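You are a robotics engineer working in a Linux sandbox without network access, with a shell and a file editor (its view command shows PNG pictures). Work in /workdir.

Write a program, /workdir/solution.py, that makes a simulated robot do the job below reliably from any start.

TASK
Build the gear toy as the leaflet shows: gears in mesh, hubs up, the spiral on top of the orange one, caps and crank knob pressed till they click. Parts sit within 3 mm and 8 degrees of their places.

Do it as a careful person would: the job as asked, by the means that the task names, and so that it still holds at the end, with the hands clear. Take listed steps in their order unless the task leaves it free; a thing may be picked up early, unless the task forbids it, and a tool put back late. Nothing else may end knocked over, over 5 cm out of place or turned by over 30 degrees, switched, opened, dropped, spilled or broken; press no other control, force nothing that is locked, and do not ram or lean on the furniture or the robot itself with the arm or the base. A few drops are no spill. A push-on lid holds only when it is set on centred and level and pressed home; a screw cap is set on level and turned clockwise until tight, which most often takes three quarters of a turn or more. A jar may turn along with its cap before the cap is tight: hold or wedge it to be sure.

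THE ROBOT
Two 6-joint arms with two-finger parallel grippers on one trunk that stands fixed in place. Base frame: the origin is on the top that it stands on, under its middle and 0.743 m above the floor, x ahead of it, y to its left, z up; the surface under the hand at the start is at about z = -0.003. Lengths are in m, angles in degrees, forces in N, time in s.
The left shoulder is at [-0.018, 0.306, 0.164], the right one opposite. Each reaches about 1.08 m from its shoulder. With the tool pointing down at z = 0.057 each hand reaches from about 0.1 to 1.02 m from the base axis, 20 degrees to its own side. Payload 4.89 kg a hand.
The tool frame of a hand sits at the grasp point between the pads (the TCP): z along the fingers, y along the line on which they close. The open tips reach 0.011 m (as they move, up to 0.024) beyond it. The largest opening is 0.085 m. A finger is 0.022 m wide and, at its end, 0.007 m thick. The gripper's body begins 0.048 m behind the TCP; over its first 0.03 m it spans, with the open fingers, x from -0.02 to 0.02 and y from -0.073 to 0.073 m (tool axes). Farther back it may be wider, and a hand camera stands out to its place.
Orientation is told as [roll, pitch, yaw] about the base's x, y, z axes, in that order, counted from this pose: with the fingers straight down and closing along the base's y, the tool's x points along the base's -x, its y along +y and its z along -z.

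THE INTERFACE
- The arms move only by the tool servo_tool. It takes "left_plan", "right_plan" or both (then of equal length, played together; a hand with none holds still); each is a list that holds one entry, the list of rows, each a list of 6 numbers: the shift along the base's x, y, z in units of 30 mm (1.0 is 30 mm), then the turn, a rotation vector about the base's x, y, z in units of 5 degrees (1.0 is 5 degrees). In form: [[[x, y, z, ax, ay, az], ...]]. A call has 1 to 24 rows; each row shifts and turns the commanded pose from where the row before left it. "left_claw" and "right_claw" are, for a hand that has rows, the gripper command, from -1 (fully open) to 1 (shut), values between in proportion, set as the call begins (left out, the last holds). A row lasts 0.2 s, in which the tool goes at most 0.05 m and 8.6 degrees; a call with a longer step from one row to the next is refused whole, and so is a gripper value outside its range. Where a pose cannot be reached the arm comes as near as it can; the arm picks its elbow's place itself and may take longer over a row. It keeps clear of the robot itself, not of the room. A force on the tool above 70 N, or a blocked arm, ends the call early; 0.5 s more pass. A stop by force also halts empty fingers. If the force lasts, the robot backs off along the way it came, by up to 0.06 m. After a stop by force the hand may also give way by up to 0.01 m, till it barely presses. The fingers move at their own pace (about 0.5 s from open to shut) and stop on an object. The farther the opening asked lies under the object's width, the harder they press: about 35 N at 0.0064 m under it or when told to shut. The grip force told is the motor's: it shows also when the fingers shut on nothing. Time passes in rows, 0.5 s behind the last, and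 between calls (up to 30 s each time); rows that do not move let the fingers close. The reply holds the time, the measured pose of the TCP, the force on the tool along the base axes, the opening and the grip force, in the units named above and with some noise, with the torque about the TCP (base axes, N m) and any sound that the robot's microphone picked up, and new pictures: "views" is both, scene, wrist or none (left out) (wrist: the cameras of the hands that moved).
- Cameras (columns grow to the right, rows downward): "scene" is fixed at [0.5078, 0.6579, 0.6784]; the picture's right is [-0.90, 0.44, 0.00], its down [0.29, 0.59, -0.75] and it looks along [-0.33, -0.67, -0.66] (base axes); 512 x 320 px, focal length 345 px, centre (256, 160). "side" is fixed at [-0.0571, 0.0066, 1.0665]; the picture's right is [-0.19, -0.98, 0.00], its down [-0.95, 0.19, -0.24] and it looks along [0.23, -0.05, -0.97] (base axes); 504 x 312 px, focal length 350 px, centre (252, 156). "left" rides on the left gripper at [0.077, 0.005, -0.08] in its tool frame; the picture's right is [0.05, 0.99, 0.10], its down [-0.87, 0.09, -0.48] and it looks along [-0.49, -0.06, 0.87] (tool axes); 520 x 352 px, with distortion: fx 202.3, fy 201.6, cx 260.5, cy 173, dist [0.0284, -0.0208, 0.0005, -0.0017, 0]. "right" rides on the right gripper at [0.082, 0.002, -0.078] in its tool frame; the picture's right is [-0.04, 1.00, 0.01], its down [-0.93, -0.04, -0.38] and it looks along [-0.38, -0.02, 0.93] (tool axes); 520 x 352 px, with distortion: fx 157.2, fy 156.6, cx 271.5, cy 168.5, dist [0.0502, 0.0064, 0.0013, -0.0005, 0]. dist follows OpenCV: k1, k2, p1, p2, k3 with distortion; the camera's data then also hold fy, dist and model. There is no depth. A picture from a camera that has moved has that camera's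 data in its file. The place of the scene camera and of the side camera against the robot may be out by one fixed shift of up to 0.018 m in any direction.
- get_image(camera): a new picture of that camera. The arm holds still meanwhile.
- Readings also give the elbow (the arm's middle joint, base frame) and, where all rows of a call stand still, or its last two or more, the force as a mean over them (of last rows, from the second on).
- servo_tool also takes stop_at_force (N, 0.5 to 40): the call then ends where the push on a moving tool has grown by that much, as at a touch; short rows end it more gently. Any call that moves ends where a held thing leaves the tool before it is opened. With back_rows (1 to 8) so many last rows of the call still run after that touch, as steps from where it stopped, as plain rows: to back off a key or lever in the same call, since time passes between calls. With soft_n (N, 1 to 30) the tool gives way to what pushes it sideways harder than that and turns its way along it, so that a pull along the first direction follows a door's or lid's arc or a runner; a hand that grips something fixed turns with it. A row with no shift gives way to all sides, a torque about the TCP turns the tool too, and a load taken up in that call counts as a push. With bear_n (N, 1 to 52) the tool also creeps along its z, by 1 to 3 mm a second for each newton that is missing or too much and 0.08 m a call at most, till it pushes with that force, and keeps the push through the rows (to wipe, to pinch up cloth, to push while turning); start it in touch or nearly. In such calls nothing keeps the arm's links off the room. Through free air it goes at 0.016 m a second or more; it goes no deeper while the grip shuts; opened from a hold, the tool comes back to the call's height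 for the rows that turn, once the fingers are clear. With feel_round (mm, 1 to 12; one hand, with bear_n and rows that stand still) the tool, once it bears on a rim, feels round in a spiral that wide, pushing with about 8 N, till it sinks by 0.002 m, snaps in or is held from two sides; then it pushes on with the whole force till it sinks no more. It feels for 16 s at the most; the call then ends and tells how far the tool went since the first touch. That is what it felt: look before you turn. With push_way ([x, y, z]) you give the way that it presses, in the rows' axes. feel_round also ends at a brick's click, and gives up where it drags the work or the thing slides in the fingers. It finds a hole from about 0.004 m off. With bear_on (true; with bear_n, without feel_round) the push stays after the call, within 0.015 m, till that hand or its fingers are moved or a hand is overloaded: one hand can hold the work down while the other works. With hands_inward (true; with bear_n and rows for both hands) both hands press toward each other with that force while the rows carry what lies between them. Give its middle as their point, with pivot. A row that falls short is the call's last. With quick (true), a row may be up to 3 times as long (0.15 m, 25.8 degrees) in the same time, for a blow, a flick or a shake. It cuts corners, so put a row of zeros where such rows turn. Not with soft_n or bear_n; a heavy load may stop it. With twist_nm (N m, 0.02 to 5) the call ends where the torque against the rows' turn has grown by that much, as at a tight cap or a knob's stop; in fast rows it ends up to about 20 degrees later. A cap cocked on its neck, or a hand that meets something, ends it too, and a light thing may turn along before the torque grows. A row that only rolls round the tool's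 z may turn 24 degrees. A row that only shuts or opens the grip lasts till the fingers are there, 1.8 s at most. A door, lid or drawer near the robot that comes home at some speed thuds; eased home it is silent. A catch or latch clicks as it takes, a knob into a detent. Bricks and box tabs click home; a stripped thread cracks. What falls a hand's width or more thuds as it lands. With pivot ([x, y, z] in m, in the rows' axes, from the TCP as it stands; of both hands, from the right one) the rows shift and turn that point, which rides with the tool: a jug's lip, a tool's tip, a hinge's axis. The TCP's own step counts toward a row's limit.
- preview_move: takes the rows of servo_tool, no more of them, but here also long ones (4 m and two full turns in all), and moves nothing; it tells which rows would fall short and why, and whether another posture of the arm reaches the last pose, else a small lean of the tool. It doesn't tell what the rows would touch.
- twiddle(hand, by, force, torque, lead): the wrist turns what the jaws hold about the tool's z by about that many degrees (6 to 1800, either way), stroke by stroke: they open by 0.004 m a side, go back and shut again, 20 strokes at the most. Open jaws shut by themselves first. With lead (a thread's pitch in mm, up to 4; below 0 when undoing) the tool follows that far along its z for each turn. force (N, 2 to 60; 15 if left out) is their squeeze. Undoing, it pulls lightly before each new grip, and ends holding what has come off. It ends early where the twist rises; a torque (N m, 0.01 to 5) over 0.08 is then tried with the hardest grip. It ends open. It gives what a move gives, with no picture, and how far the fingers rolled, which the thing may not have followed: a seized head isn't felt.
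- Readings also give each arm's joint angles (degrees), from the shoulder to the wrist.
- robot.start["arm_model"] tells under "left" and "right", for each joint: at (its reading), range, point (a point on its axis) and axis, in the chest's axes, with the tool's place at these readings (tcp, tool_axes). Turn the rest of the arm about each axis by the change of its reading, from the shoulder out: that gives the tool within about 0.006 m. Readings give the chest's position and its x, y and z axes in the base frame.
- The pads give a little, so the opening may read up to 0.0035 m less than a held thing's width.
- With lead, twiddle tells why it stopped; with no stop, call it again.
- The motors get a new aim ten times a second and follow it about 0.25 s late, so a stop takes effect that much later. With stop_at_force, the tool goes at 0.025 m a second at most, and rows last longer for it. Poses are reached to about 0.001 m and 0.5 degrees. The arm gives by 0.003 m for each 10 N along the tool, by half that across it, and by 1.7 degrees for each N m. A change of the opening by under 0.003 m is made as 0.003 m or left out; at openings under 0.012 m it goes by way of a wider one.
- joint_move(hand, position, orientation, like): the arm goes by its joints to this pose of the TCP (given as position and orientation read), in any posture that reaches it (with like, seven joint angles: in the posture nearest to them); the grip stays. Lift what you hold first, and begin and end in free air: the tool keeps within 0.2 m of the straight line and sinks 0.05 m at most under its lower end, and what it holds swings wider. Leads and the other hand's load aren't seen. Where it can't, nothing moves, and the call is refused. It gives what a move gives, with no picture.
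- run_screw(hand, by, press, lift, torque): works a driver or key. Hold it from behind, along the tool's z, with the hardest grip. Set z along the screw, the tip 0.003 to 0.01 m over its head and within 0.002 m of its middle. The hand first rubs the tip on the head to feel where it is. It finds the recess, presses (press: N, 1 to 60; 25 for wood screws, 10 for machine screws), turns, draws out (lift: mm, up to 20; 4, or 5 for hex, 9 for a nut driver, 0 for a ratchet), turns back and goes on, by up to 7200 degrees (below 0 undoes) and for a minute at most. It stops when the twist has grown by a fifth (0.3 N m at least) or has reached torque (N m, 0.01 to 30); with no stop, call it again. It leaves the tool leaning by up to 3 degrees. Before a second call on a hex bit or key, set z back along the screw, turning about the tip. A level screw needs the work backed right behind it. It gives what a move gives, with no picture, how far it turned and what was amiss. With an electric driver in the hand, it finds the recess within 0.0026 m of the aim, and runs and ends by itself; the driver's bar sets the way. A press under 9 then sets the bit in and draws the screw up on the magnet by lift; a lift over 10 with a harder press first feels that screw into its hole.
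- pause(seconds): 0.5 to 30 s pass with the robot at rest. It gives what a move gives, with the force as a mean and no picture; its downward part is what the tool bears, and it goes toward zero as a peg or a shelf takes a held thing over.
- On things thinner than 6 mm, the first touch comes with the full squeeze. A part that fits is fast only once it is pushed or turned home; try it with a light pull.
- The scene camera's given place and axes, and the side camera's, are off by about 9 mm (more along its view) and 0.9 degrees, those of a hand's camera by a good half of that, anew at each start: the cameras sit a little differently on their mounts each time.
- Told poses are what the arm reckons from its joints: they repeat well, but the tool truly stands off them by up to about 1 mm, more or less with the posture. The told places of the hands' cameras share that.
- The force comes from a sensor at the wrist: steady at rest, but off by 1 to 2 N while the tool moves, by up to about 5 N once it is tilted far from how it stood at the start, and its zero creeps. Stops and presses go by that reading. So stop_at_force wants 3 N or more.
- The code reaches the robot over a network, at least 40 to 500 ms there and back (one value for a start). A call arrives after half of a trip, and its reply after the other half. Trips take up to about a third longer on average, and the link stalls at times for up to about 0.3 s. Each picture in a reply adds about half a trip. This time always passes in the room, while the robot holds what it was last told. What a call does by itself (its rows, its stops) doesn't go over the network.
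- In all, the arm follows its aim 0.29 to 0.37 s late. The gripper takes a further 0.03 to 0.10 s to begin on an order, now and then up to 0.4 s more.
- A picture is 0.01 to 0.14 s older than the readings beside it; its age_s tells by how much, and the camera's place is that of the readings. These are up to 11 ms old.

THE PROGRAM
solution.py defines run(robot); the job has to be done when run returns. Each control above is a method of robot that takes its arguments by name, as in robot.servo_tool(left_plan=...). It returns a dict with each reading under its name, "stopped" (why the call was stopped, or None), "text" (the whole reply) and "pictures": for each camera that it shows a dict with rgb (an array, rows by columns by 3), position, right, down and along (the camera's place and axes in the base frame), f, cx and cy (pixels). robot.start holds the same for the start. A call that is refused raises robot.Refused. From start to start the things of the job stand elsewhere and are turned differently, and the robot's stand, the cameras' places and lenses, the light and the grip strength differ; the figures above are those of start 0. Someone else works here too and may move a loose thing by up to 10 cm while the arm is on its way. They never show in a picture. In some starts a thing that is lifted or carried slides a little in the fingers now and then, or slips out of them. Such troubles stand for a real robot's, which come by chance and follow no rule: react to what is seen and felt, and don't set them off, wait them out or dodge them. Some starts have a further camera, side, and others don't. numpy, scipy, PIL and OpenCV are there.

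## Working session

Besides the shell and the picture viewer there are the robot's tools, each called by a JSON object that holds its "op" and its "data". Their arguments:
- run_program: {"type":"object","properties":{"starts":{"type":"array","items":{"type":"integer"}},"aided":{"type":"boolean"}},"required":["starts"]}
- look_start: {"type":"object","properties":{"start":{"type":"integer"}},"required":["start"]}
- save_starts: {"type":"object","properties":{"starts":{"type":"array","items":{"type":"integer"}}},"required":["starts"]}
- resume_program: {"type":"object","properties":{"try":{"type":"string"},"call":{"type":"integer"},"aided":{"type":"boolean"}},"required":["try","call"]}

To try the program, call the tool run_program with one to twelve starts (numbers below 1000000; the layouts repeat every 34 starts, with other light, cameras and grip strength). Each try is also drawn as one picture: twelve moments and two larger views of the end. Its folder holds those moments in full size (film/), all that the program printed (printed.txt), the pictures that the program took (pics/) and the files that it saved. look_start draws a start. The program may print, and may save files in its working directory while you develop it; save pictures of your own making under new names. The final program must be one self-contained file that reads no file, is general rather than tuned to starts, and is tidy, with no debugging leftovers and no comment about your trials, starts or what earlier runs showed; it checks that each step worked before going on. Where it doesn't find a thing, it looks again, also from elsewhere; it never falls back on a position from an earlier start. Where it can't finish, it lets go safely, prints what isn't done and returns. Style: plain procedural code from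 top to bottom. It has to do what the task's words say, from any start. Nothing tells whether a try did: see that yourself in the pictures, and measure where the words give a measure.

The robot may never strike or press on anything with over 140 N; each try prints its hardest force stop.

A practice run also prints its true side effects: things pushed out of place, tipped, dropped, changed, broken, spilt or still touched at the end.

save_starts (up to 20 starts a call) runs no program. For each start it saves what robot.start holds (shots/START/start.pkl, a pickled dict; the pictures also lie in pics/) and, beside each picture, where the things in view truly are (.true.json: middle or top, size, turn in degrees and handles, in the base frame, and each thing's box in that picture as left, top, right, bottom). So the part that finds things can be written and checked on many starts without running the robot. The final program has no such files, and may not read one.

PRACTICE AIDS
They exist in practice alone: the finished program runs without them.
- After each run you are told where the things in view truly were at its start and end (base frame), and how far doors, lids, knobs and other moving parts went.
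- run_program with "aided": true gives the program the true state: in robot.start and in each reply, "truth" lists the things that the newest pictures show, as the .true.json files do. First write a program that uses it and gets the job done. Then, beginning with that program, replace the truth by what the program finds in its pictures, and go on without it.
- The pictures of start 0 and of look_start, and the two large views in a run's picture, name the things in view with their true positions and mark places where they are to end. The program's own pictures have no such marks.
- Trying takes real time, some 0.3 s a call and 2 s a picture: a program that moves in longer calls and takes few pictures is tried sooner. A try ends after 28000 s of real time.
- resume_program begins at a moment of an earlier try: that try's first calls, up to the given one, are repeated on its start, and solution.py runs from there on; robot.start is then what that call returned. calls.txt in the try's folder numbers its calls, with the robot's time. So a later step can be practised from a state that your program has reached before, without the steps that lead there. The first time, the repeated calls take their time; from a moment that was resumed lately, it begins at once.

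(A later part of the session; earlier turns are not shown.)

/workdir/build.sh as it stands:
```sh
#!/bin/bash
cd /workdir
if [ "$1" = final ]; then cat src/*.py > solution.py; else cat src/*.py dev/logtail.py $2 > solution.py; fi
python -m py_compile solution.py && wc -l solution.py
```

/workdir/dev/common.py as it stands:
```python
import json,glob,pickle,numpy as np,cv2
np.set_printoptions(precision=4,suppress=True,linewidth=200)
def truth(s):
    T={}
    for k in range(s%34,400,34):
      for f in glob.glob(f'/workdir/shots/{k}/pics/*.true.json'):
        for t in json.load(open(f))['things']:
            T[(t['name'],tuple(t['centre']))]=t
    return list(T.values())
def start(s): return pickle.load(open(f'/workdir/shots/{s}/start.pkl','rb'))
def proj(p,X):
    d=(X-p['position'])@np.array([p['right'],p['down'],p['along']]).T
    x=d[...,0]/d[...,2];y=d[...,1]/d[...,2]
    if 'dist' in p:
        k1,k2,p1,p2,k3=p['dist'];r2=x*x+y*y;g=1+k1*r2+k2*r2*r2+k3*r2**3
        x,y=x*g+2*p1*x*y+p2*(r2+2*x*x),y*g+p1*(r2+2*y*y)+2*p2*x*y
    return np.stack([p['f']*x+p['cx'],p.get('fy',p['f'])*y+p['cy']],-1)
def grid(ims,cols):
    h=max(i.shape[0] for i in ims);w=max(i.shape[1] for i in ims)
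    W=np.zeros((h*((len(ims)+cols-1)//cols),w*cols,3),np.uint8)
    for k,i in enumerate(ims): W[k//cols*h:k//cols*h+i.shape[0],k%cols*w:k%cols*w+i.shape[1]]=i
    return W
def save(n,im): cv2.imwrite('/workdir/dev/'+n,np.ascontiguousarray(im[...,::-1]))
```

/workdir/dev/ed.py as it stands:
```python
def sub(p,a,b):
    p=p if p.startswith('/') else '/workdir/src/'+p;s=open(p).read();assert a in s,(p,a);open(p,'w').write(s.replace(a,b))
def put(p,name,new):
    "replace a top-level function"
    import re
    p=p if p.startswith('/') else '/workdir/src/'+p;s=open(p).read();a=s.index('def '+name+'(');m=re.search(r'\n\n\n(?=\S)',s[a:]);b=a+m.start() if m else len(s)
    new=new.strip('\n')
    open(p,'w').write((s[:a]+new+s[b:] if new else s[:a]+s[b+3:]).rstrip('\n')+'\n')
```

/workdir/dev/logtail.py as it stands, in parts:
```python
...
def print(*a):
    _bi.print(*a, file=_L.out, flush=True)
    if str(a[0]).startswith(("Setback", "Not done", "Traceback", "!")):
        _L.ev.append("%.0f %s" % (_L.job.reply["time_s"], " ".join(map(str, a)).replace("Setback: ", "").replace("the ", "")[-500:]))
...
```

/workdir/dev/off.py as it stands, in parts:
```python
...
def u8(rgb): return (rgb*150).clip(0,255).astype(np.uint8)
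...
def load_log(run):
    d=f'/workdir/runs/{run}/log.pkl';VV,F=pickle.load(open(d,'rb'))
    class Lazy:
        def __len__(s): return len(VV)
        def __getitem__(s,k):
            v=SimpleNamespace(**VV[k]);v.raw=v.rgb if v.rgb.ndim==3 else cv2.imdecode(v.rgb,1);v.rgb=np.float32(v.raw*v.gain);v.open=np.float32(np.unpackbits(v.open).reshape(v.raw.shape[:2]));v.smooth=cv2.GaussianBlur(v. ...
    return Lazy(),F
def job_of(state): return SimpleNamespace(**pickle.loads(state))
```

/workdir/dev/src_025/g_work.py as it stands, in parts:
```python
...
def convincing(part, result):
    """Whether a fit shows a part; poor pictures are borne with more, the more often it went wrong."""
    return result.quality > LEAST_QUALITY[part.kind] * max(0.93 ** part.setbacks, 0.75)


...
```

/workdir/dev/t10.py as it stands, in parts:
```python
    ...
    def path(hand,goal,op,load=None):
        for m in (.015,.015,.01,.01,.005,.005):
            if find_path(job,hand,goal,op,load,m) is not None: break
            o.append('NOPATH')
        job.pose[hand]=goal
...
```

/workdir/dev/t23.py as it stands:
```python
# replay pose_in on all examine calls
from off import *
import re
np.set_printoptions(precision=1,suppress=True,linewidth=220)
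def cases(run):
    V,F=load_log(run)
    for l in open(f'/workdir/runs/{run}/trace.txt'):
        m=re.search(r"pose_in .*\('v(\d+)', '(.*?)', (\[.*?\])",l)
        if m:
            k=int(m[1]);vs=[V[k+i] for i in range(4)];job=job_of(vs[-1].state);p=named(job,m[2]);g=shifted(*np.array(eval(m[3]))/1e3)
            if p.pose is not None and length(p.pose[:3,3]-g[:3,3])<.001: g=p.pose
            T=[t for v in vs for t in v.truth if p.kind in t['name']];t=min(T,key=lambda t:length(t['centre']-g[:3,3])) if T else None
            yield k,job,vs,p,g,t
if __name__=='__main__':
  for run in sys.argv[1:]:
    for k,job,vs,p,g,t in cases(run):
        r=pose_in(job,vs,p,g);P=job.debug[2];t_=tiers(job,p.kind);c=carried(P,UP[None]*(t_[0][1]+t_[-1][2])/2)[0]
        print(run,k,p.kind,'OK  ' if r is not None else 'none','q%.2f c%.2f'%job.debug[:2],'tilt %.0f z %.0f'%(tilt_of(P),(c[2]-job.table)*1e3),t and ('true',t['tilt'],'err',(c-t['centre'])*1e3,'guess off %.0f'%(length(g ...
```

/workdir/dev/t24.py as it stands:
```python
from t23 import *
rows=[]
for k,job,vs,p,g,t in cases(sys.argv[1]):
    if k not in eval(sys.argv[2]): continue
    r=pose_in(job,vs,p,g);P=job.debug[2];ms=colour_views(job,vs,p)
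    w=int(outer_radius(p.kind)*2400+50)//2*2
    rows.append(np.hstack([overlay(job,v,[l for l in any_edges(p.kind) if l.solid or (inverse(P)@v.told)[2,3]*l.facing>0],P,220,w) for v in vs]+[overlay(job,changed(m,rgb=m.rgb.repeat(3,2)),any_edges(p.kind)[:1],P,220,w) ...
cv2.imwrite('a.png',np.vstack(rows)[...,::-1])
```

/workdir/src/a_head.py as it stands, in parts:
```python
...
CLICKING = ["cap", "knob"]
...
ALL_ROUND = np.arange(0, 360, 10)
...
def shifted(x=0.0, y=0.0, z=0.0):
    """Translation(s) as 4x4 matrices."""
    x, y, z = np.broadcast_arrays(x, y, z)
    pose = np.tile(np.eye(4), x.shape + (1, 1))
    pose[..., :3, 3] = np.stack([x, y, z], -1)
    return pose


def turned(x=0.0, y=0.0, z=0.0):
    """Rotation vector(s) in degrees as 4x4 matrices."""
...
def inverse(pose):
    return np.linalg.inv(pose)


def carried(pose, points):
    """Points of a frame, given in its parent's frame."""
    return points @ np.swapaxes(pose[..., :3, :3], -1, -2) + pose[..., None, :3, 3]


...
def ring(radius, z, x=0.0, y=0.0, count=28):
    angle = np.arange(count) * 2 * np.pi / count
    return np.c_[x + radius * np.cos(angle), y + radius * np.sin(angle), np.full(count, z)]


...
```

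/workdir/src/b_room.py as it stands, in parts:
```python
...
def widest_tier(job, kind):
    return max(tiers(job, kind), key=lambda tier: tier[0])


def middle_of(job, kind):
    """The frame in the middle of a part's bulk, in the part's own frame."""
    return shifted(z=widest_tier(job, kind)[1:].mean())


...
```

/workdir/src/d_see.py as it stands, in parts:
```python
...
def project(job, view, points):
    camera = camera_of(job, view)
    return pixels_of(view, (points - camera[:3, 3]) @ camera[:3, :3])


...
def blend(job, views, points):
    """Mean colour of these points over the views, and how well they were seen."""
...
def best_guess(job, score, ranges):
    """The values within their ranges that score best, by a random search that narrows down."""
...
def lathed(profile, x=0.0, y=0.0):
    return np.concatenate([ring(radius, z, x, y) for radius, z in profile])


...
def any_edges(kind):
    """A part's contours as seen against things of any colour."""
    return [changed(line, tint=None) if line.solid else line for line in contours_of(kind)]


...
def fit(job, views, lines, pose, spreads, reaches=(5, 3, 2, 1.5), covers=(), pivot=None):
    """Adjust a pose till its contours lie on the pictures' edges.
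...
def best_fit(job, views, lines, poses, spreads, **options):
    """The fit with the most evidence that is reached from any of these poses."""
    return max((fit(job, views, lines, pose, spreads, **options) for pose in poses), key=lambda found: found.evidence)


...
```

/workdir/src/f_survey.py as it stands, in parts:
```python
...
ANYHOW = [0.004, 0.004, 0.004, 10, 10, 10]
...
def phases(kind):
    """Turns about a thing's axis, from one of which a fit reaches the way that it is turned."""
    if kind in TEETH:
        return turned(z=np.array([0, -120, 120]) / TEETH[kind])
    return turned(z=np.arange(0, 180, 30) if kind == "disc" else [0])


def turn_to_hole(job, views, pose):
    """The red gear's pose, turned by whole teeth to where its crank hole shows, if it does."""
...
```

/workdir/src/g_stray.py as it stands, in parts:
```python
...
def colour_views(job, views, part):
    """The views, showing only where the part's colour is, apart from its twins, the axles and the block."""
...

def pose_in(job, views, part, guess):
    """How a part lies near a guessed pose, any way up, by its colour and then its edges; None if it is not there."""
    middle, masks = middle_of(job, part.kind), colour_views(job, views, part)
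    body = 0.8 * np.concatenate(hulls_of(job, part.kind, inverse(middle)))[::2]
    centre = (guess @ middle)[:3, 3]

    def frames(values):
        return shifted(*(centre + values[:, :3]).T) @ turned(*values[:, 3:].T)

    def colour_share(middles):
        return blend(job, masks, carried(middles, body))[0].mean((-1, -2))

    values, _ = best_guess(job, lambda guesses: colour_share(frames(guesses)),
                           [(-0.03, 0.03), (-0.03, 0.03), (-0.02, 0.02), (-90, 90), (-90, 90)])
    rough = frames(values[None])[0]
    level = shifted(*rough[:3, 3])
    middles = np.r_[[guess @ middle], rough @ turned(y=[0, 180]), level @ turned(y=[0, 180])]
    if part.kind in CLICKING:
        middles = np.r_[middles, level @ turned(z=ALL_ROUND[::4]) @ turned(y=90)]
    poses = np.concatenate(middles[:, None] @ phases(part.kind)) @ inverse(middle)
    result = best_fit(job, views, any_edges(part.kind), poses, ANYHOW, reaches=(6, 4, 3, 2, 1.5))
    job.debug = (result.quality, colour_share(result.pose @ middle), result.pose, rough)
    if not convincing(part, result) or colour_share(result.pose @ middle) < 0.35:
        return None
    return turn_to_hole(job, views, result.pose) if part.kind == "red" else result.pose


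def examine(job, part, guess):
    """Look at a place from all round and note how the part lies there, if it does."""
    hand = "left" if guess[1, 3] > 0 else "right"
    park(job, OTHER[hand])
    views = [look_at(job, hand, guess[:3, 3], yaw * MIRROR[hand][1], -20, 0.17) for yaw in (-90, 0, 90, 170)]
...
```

View /workdir/dev/a.png

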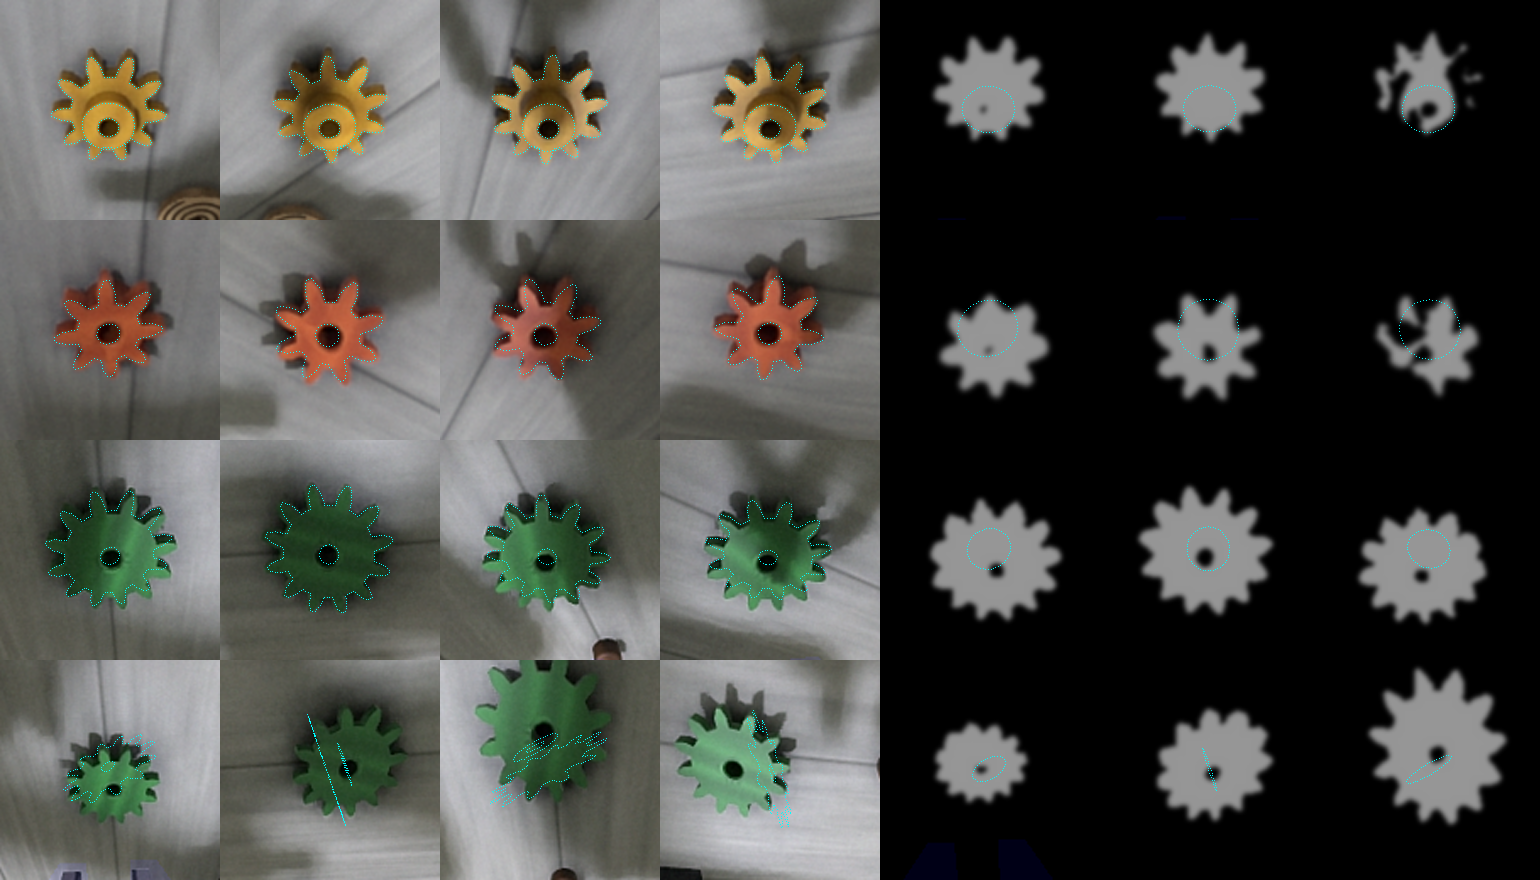

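```bash
cd /workdir/dev; cat > /tmp/e3.py <<'E'
import sys; sys.path.insert(0,'/workdir/dev')
from ed import *
put('g_stray.py','pose_in','''
def pose_in(job, views, part, guess):
    """How a part lies near a guessed pose, any way up, by its colour and then its edges; None if it is not there."""
    middle, masks = middle_of(job, part.kind), colour_views(job, views, part)
    radius, bottom, top = widest_tier(job, part.kind)
    inside = 0.8 * lathed([(radius, (bottom - top) / 2), (radius / 2, 0), (radius, (top - bottom) / 2)])[::2]
    points = np.r_[inside, ring(radius + 0.004, 0, count=len(inside))]
    centre = (guess @ middle)[:3, 3]

    def frames(values):
        return shifted(*(centre + values[:, :3]).T) @ turned(*values[:, 3:].T)

    def colour_match(middles):
        inner, outer = blend(job, masks, carried(middles, points))[0].reshape(-1, 2, len(inside)).mean(-1).T
        return inner - 0.5 * outer

    ranges = [(-0.03, 0.03), (-0.03, 0.03), (max(job.table + 0.004 - centre[2], -0.02), 0.02), (-90, 90), (-90, 90)]
    rough = frames(best_guess(job, lambda guesses: colour_match(frames(guesses)), ranges)[0][None])[0]
    level = shifted(*rough[:3, 3])
    middles = np.r_[rough @ turned(y=[0, 180]), level @ turned(y=[0, 180])]
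    if part.kind in CLICKING:
        middles = np.r_[middles, level @ turned(z=ALL_ROUND[::4]) @ turned(y=90)]
    middles = np.concatenate([[guess @ middle], *(shifted(z=[[-0.004], [0], [0.004]]) @ middles)])
    poses = np.concatenate(middles[:, None] @ phases(part.kind)) @ inverse(middle)
    result = best_fit(job, views, any_edges(part.kind), poses, ANYHOW)
    result = fit(job, views, any_edges(part.kind), result.pose, ANYHOW, (2, 1.5))
    job.debug = (result.quality, colour_match(result.pose @ middle)[0], result.pose, rough)
    if not convincing(part, result) or colour_match(result.pose @ middle) < 0.25:
        return None
    return turn_to_hole(job, views, result.pose) if part.kind == "red" else result.pose
''')
E
python /tmp/e3.py; time python t23.py 026_start22 | cut -c13-
```

```text
46 yellow OK   q0.64 c0.63 tilt 0 z 10 ('true', 0, 'err', array([-0.2, -0.3, -0.8]), 'guess off 11')
80 orange OK   q0.63 c0.69 tilt 180 z 10 ('true', 180, 'err', array([-0.8, -0.4, -0.8]), 'guess off 11')
84 orange OK   q0.63 c0.61 tilt 1 z 10 ('true', 0, 'err', array([-0.1,  0.1, -0.8]), 'guess off 18')
112 green OK   q0.57 c0.88 tilt 180 z 9 ('true', 180, 'err', array([ 0.2,  0.5, -1. ]), 'guess off 10')
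116 green OK   q0.55 c0.88 tilt 180 z 9 ('true', 180, 'err', array([ 0.2,  0.5, -1. ]), 'guess off 11')
120 green none q0.10 c0.58 tilt 95 z 15 ('true', 180, 'err', array([  1.1, -12.9,   4.6]), 'guess off 54')
124 green none q0.19 c0.16 tilt 89 z 56 ('true', 180, 'err', array([ 260.7, -250.5,   45.6]), 'guess off 355')
128 green none q0.08 c0.00 tilt 98 z 37 ('true', 180, 'err', array([  20.3, -195. ,   26.1]), 'guess off 197')
148 green OK   q0.56 c0.88 tilt 180 z 9 ('true', 180, 'err', array([ 0.2,  0.6, -1.2]), 'guess off 11')
152 green OK   q0.55 c0.88 tilt 180 z 10 ('true', 180, 'err', array([ 0.3,  0.5, -0.9]), 'guess off 11')
156 green none q0.14 c0.62 tilt 77 z 26 ('true', 180, 'err', array([  7.2, -16.8,  15.9]), 'guess off 51')
160 green none q0.15 c0.11 tilt 87 z 56 ('true', 180, 'err', array([ 255.4, -414.5,   45.8]), 'guess off 486')
164 green none q0.12 c0.00 tilt 72 z 29 ('true', 180, 'err', array([  52.6, -223. ,   18.6]), 'guess off 197')
184 green OK   q0.58 c0.88 tilt 180 z 10 ('true', 180, 'err', array([ 0.1,  0.4, -0.9]), 'guess off 11')
188 green OK   q0.57 c0.88 tilt 180 z 9 ('true', 180, 'err', array([ 0.2,  0.3, -1.1]), 'guess off 11')
192 green none q0.10 c0.63 tilt 74 z 18 ('true', 180, 'err', array([  6.3, -16.8,   7.9]), 'guess off 51')
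196 green none q0.16 c0.20 tilt 91 z 59 ('true', 180, 'err', array([ 250.2, -263.3,   48.6]), 'guess off 355')
200 green none q0.11 c0.00 tilt 81 z 13 ('true', 180, 'err', array([  21.2, -192.5,    2.9]), 'guess off 197')
220 green OK   q0.54 c0.88 tilt 180 z 9 ('true', 180, 'err', array([ 0.2,  0.4, -1.1]), 'guess off 11')
242 green OK   q0.57 c0.87 tilt 180 z 10 None
264 green OK   q0.56 c0.88 tilt 180 z 9 ('true', 180, 'err', array([-0.2,  0.4, -1.1]), 'guess off 10')
286 green OK   q0.57 c0.88 tilt 180 z 9 ('true', 180, 'err', array([-0.3,  0.3, -1. ]), 'guess off 11')
real	1m15.443s
user	1m15.502s
sys	0m0.124s
```

```bash
cd /workdir; sed -i 's/^_PLAN = .*/_PLAN = {"green": "flip", "disc": "flip", "cap of orange": "flip", "knob": "toy"}\nMAX_SETBACKS = 4/' dev/x_stray.py; ./build.sh dev dev/x_stray.py
```

```text
2000 solution.py
```

{"op": "run_program", "data": {"starts": [3,22,38], "aided": true}}

```text
start 3: the program ran to its end; ended at 1850 s after 1021 calls; force stops 0; side effects: none; picture: runs/027_start3/film.png
truly, at the start (base frame, m): gear board middle [0.272, 0.064, 0.02], turned -92.0 degrees; red gear middle [0.102, 0.27, 0.001], turned 103.0 degrees; yellow gear middle [0.047, -0.113, 0.001], turned 143.0 degrees; blue gear middle [0.464, 0.333, 0.001], turned 11.0 degrees; orange gear middle [0.287, 0.444, 0.001], turned 116.0 degrees; green gear middle [0.364, -0.236, 0.001], turned 22.0 degrees; spiral disc middle [0.096, -0.002, -0.005], turned -123.0 degrees; axle cap middle [0.295, -0.124, -0.002], turned -44.0 degrees; axle cap middle [0.313, 0.377, -0.002], turned 114.0 degrees; axle cap middle [0.329, 0.306, -0.002], turned 37.0 degrees; axle cap middle [0.424, 0.106, -0.002], turned 122.0 degrees; axle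 cap middle [0.191, -0.23, -0.002], turned -129.0 degrees; crank knob middle [0.224, -0.314, -0.001], turned -12.0 degrees; gear toy leaflet middle [0.598, 0.103, 0.114], turned -92.0 degrees
truly, at the end (base frame, m): gear board middle [0.321, 0.126, 0.02], turned -91.0 degrees; red gear middle [0.316, 0.213, 0.02], turned -91.0 degrees; yellow gear middle [0.353, 0.148, 0.02], turned 53.0 degrees; blue gear middle [0.303, 0.107, 0.02], turned -26.0 degrees; orange gear middle [0.341, 0.061, 0.02], turned 56.0 degrees; green gear middle [0.305, 0.026, 0.02], turned -38.0 degrees; spiral disc middle [0.34, 0.06, 0.035], turned 89.0 degrees; axle cap middle [0.353, 0.148, 0.039], turned -14.0 degrees; axle cap middle [0.316, 0.214, 0.039], turned 83.0 degrees; axle cap middle [0.302, 0.107, 0.039], turned -78.0 degrees; axle cap middle [0.34, 0.061, 0.048], turned 25.0 degrees; axle cap middle [0.304, 0.026, 0.039], turned -76.0 degrees; crank knob middle [0.315, 0.18, 0.033], turned -157.0 degrees
106 board could not be measured; 465 SABOTAGE flip green; righted; 718 ! slip 3.5s after grip in ['install', 'fetch', 'pick'] [101.  -3.  90.]; 718 disc slipped out of fingers; 988 ! slip 3.2s after grip in ['fetch', 'fetch', 'pick'] [423. 106.  79.]; 988 cap of blue slipped out of fingers; 1236 SABOTAGE flip cap of orange; 1482 SABOTAGE toy knob; 1560 there is no room to look from; righted; press knob END 1850s cpu 251 views 268

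start 22: the program ran to its end; ended at 1585 s after 802 calls; force stops 0; side effects: none; picture: runs/027_start22/film.png
truly, at the start (base frame, m): gear board middle [0.301, -0.001, 0.026], turned 95.0 degrees; red gear middle [0.105, 0.186, 0.008], turned 62.0 degrees; yellow gear middle [0.101, -0.105, 0.008], turned -50.0 degrees; blue gear middle [0.379, -0.245, 0.008], turned -101.0 degrees; orange gear middle [0.422, 0.365, 0.008], turned -154.0 degrees; green gear middle [0.304, 0.298, 0.008], turned -153.0 degrees; spiral disc middle [0.194, -0.243, 0.002], turned -89.0 degrees; axle cap middle [0.142, 0.018, 0.005], turned 44.0 degrees; axle cap middle [0.381, 0.261, 0.005], turned -101.0 degrees; axle cap middle [0.41, -0.024, 0.005], turned -142.0 degrees; axle cap middle [0.268, 0.191, 0.005], turned 150.0 degrees; axle cap middle [0.42, 0.032, 0.005], turned 133.0 degrees; crank knob middle [0.295, -0.202, 0.006], turned 121.0 degrees; gear toy leaflet middle [0.594, 0.045, 0.132], turned -89.0 degrees
truly, at the end (base frame, m): gear board middle [0.301, 0.0, 0.026], turned 95.0 degrees; red gear middle [0.315, -0.083, 0.027], turned 95.0 degrees; yellow gear middle [0.273, -0.024, 0.027], turned 22.0 degrees; blue gear middle [0.317, 0.02, 0.027], turned -65.0 degrees; orange gear middle [0.277, 0.06, 0.027], turned 151.0 degrees; green gear middle [0.308, 0.097, 0.027], turned 116.0 degrees; spiral disc middle [0.294, -0.299, 0.002], turned -150.0 degrees; axle cap middle [0.142, 0.018, 0.005], turned 44.0 degrees; axle cap middle [0.381, 0.261, 0.005], turned -101.0 degrees; axle cap middle [0.41, -0.024, 0.005], turned -142.0 degrees; axle cap middle [0.268, 0.191, 0.005], turned 150.0 degrees; axle cap middle [0.42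, 0.032, 0.005], turned 133.0 degrees; crank knob middle [0.295, -0.202, 0.006], turned 121.0 degrees
316 SABOTAGE flip green; 432 ! off green [-17.  30. -46.] 180 120; righted; 590 SABOTAGE flip disc; 827 disc was not found; 1072 disc was not found; 1326 disc was not found; 1573 disc was not found; 1585 Not done: disc, cap of red, cap of yellow, cap of blue, cap of orange, cap of green, knob END 1585s cpu 316 views 224

start 38: the program ran to its end; ended at 1532 s after 759 calls; force stops 0; side effects: none; picture: runs/027_start38/film.png
truly, at the start (base frame, m): gear board middle [0.328, 0.034, 0.018], turned -93.0 degrees; red gear middle [0.287, 0.413, 0.0], turned 54.0 degrees; yellow gear middle [0.233, -0.243, 0.0], turned -2.0 degrees; blue gear middle [0.476, -0.253, 0.0], turned -137.0 degrees; orange gear middle [0.261, 0.252, 0.0], turned -22.0 degrees; green gear middle [0.43, 0.389, 0.0], turned 69.0 degrees; spiral disc middle [0.181, -0.331, -0.005], turned -88.0 degrees; axle cap middle [0.449, 0.154, -0.002], turned -111.0 degrees; axle cap middle [0.302, 0.314, -0.002], turned 50.0 degrees; axle cap middle [0.434, 0.25, -0.002], turned 59.0 degrees; axle cap middle [0.21, -0.092, -0.002], turned 31.0 degrees; axle cap middle [0.202, 0.13, -0.002], turned -90.0 degrees; crank knob middle [0.34, -0.271, -0.001], turned 109.0 degrees; gear toy leaflet middle [0.609, 0.048, 0.134], turned -89.0 degrees
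truly, at the end (base frame, m): gear board middle [0.329, 0.034, 0.018], turned -93.0 degrees; red gear middle [0.328, 0.117, 0.019], turned -93.0 degrees; yellow gear middle [0.36, 0.054, 0.019], turned -21.0 degrees; blue gear middle [0.312, 0.017, 0.019], turned -95.0 degrees; orange gear middle [0.345, -0.028, 0.019], turned -126.0 degrees; green gear middle [0.31, -0.059, 0.019], turned 79.0 degrees; spiral disc middle [0.235, -0.285, 0.014], turned -96.0 degrees; axle cap middle [0.449, 0.154, -0.002], turned -111.0 degrees; axle cap middle [0.302, 0.314, -0.002], turned 50.0 degrees; axle cap middle [0.425, 0.246, -0.002], turned 66.0 degrees; axle cap middle [0.21, -0.092, -0.002], turned 31.0 degrees; axle cap middle [0.202, 0.13, -0.002], turned -90.0 degrees; crank knob middle [0.34, -0.271, -0.001], turned 109.0 degrees
155 ! slid red [ 2.  1. -0.] 0; 347 SABOTAGE flip green; righted; 625 SABOTAGE flip disc; 842 disc was not found; 1070 disc was not found; 1294 disc was not found; 1518 disc was not found; 1532 Not done: disc, cap of red, cap of yellow, cap of blue, cap of orange, cap of green, knob END 1532s cpu 287 views 208
```

```bash
cd /workdir; for r in 027_start22 027_start38; do grep "pose_in\|Setback\|plan_right" runs/$r/trace.txt | cut -c1-170 | head -12; echo; done; grep "pose_in\|Setback\|plan_right\|fit#[0-9] \|fit#1[0-9] " runs/027_start3/trace.txt | cut -c1-190
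```

```text
  plan_righting 283s (cpu 3.5) ('green', ('left', (-110, -40), False, (30, 80), [243.5, 281.8, 58.3, 30.0, 120.0]))
Setback: SABOTAGE flip green
  pose_in 432s (cpu 4.5) ('v64', 'green', [235.8, 316.7, -2.4], 'q0.57 c0.86', [235.5, 316.1, 17.2, -134.5, 179.9], 'err [-16.5  30.  -45.6] tilt 180 true 120')
  plan_righting 432s (cpu 3.9) ('green', ('left', (-20, 70), False, (60, -50), [330.9, 360.2, 37.8, 60.0, 60.0]))
  pose_in 498s (cpu 4.1) ('v68', 'green', [333.0, 363.7, -2.5], 'q0.56 c0.86', [326.4, 352.9, -2.9, -0.9, 0.2], 'err [-0.6 -0.2 -1.1] tilt 0 true 0')
  plan_righting 549s (cpu 4.1) ('disc', ('right', (-60, -40), False, (0, 80), [249.3, -300.0, 53.9, 0.0, 120.0]))
Setback: SABOTAGE flip disc
  pose_in 705s (cpu 7.8) ('v96', 'disc', [293.1, -298.9, -2.8], 'q0.20 c0.25', [293.7, -299.4, -2.9, -164.7, 1.3], False)
  pose_in 738s (cpu 6.8) ('v100', 'disc', [350.0, 75.0, 15.3], 'q0.15 c0.53', [360.5, 49.8, 13.6, -140.0, 105.3], False)
  pose_in 764s (cpu 6.8) ('v104', 'disc', [55.0, -595.0, 39.3], 'q0.29 c0.00', [83.9, -616.4, 29.8, 100.7, 114.6], False)
  pose_in 795s (cpu 7.4) ('v108', 'disc', [500.0, 30.0, 27.3], 'q0.14 c0.43', [515.8, 19.0, 58.2, 14.1, 137.7], False)
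  pose_in 827s (cpu 7.8) ('v112', 'disc', [277.1, 60.8, 35.8], 'q0.13 c0.22', [247.2, 32.7, 52.8, -142.7, 175.2], False)

  plan_righting 310s (cpu 3.8) ('green', ('left', (60, -40), False, (60, 80), [381.8, 318.5, 51.8, 60.0, 120.0]))
Setback: SABOTAGE flip green
  pose_in 458s (cpu 6.1) ('v64', 'green', [467.5, 278.0, -9.1], 'q0.62 c0.91', [465.6, 276.0, 10.5, 149.5, 180.0], 'err [-0.4 -0.   0.8] tilt 180 true 180')
  plan_righting 458s (cpu 5.0) ('green', ('left', (-260, 70), False, (60, -50), [406.0, 360.4, 31.4, 60.0, 60.0]))
  pose_in 536s (cpu 5.0) ('v68', 'green', [407.9, 363.7, -8.8], 'q0.63 c0.89', [398.5, 348.3, -8.7, 6.3, 0.3], 'err [-0.4  0.3  1. ] tilt 0 true 0')
  plan_righting 587s (cpu 3.8) ('disc', ('right', (-110, -40), False, (60, 80), [237.1, -322.3, 47.5, 60.0, 120.0]))
Setback: SABOTAGE flip disc
  pose_in 742s (cpu 8.0) ('v96', 'disc', [375.0, 5.0, 8.9], 'q0.12 c0.69', [362.7, 10.5, 15.1, -17.1, 120.1], False)
  pose_in 775s (cpu 7.1) ('v100', 'disc', [385.0, 150.0, 8.9], 'q0.17 c0.67', [384.2, 155.1, 9.7, -105.4, 162.9], False)
  pose_in 808s (cpu 6.9) ('v104', 'disc', [510.0, 35.0, 20.9], 'q0.21 c0.43', [514.1, 44.3, 36.1, -17.7, 96.4], False)
  pose_in 842s (cpu 9.1) ('v108', 'disc', [345.2, -27.7, 29.1], 'q0.15 c0.57', [374.0, -57.2, 14.3, 34.0, 173.2], False)
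Setback: the disc was not found

    fit#0 find_board v9 [-2.02  3.67 -6.67  0.    0.    0.21] q0.91 in0.91 
    fit#1 find_board v9 [ 0.02  0.16 -0.04  0.    0.   -0.04] q0.68 in0.10 
    fit#2 find_board v9 [ 0.1  -0.06 -0.33  0.    0.    0.  ] q0.88 in0.81 
    fit#3 calibrate v21 [ 1.02 -0.54  0.14  0.    0.    0.1 ] q0.16 in0.18 
    fit#4 calibrate v21 [ 1.29 -0.76 -0.17  0.    0.    0.1 ] q0.16 in0.17 
    fit#5 accept_calibration v15 [0. 0. 0. 0. 0. 0.] q0.29 in0.32 
    fit#6 accept_calibration v21 [0. 0. 0. 0. 0. 0.] q0.03 in0.06 
Setback: the board could not be measured
    fit#7 find_board v31 [-1.73 -3.45  1.94  0.    0.    1.16] q0.91 in0.91 
    fit#8 find_board v31 [-0.04  0.09  0.2   0.    0.   -0.11] q0.61 in0.07 
    fit#9 find_board v31 [ 0.05  0.07 -0.1   0.    0.   -0.04] q0.88 in0.83 
    fit#10 calibrate v43 [ 0.25  0.01 -0.57  0.    0.    0.01] q0.87 in0.85 
    fit#11 calibrate v43 [ 0.25  0.01 -0.58  0.    0.    0.02] q0.87 in0.85 
    fit#12 accept_calibration v37 [0. 0. 0. 0. 0. 0.] q0.88 in0.84 
    fit#13 accept_calibration v43 [0. 0. 0. 0. 0. 0.] q0.85 in0.86 
  pose_in 252s (cpu 4.9) ('v44', 'red', [102.4, 269.4, -9.7], 'q0.62 c0.95', [101.8, 269.8, -9.6, 103.5, 0.1], 'err [-0.2 -0.2 -0.3] tilt 0 true 0')
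  plan_righting 426s (cpu 6.3) ('green', ('right', (-30, -40), False, (90, 80), [350.0, -336.7, 51.7, 90.0, 120.0]))
Setback: SABOTAGE flip green
  pose_in 588s (cpu 3.7) ('v90', 'green', [342.4, -338.0, -9.2], 'q0.61 c0.85', [342.3, -338.3, 10.9, 111.7, 179.9], 'err [ 0.3 -0.2 -0.3] tilt 180 true 180')
  plan_righting 588s (cpu 5.3) ('green', ('right', (20, 70), False, (-30, -50), [334.3, -230.4, 31.3, -30.0, 60.0]))
  pose_in 648s (cpu 4.3) ('v94', 'green', [337.8, -232.4, -9.3], 'q0.60 c0.81', [316.9, -220.0, -9.6, 10.1, 0.2], 'err [-0.1 -0.  -0.4] tilt 0 true 0')
  plan_righting 693s (cpu 3.9) ('disc', ('right', (-200, -40), False, (90, 80), [350.0, -325.3, 47.2, 90.0, 120.0]))
Setback: the disc slipped out of the fingers
  pose_in 833s (cpu 7.8) ('v122', 'disc', [96.4, -1.2, -9.9], 'q0.68 c0.87', [96.5, -0.9, -9.2, -127.6, 0.4], 'err [0.5 0.1 0.3] tilt 0 true 0')
Setback: the cap of blue slipped out of the fingers
  pose_in 1090s (cpu 3.0) ('v161', 'cap of blue', [328.7, 305.8, -9.3], 'q0.74 c0.91', [328.7, 305.7, -9.2, 1.1, 1.5], 'err [-0.4 -0.1  0.1] tilt 1 true 0')
  pose_in 1119s (cpu 4.1) ('v165', 'cap of orange', [425.4, 96.8, -9.2], 'q0.77 c0.87', [425.6, 96.6, -9.2, 0.6, 0.6], 'err [-0.4  0.5  0.2] tilt 1 true 0')
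  pose_in 1151s (cpu 2.6) ('v169', 'cap of green', [191.0, -229.1, -9.6], 'q0.83 c0.64', [190.8, -229.5, -9.2, -4.4, 0.6], 'err [-0.2  0.4  0.2] tilt 1 true 0')
  plan_righting 1200s (cpu 4.5) ('cap of orange', ('right', (-260, -40), False, (60, 80), [310.8, -299.5, 46.7, 60.0, 120.0]))
Setback: SABOTAGE flip cap of orange
  pose_in 1344s (cpu 2.9) ('v197', 'cap of orange', [347.4, -253.5, -9.3], 'q0.84 c0.78', [347.3, -253.8, -9.2, 0.1, 0.3], 'err [0.3 0.3 0.2] tilt 0 true 0')
  pose_in 1376s (cpu 3.2) ('v201', 'cap of green', [190.7, -229.8, -9.4], 'q0.83 c0.68', [190.7, -229.4, -9.3, -3.3, 1.2], 'err [-0.1  0.5  0.1] tilt 1 true 0')
Setback: SABOTAGE toy knob
Setback: there is no room to look from
  pose_in 1668s (cpu 3.7) ('v250', 'knob', [520.0, 150.0, 20.1], 'q0.22 c0.22', [529.5, 186.7, 49.6, -100.4, 124.3], False)
  pose_in 1696s (cpu 3.4) ('v254', 'knob', [250.0, 150.0, 8.1], 'q0.72 c0.64', [248.2, 150.6, 18.3, 34.4, 89.6], 'err [-0.1 -0.1 -0.6] tilt 90 true 90')
  plan_righting 1696s (cpu 4.4) ('knob', ('left', (34, 0), False, (-60, 0), [288.4, -104.9, 1.8, -60.0, 90.0]))
  pose_in 1758s (cpu 3.7) ('v258', 'knob', [281.6, -119.0, -1.0], 'q0.71 c0.71', [288.9, -104.7, -1.1, -59.7, 89.7], 'err [ 0.4  0.1 -0.1] tilt 90 true 90')
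```

```bash
cd /workdir/dev; python t24.py 027_start22 "(96,)"; cp a.png a1.png; python t24.py 027_start3 "(122,165,254)"; python - <<'E'
from off import *
V,F=load_log('027_start38');ims=[]
for k in range(80,96):
    v=V[k];job=job_of(v.state);u=project(job,v,np.array([.235,-.285,.014]))
    if 20<u[0]<500 and 20<u[1]<330: ims.append(cv2.resize(cv2.getRectSubPix(u8(v.rgb),(60,60),tuple(u)),(220,220),interpolation=cv2.INTER_CUBIC))
print([t for t in V[86].truth if 'disc' in t['name']])
ims=(ims+[ims[0]*0]*7)[:7]
cv2.imwrite('a.png',np.vstack([cv2.imread('a1.png'),cv2.imread('a.png'),np.hstack(ims)[...,::-1]]))
E
```

```text
[{'name': 'spiral disc', 'centre': [0.235, -0.285, 0.014], 'size': [0.047, 0.047, 0.008], 'yaw': -96.0, 'tilt': 90, 'foot_top_z': [-0.019, 0.047]}]
```

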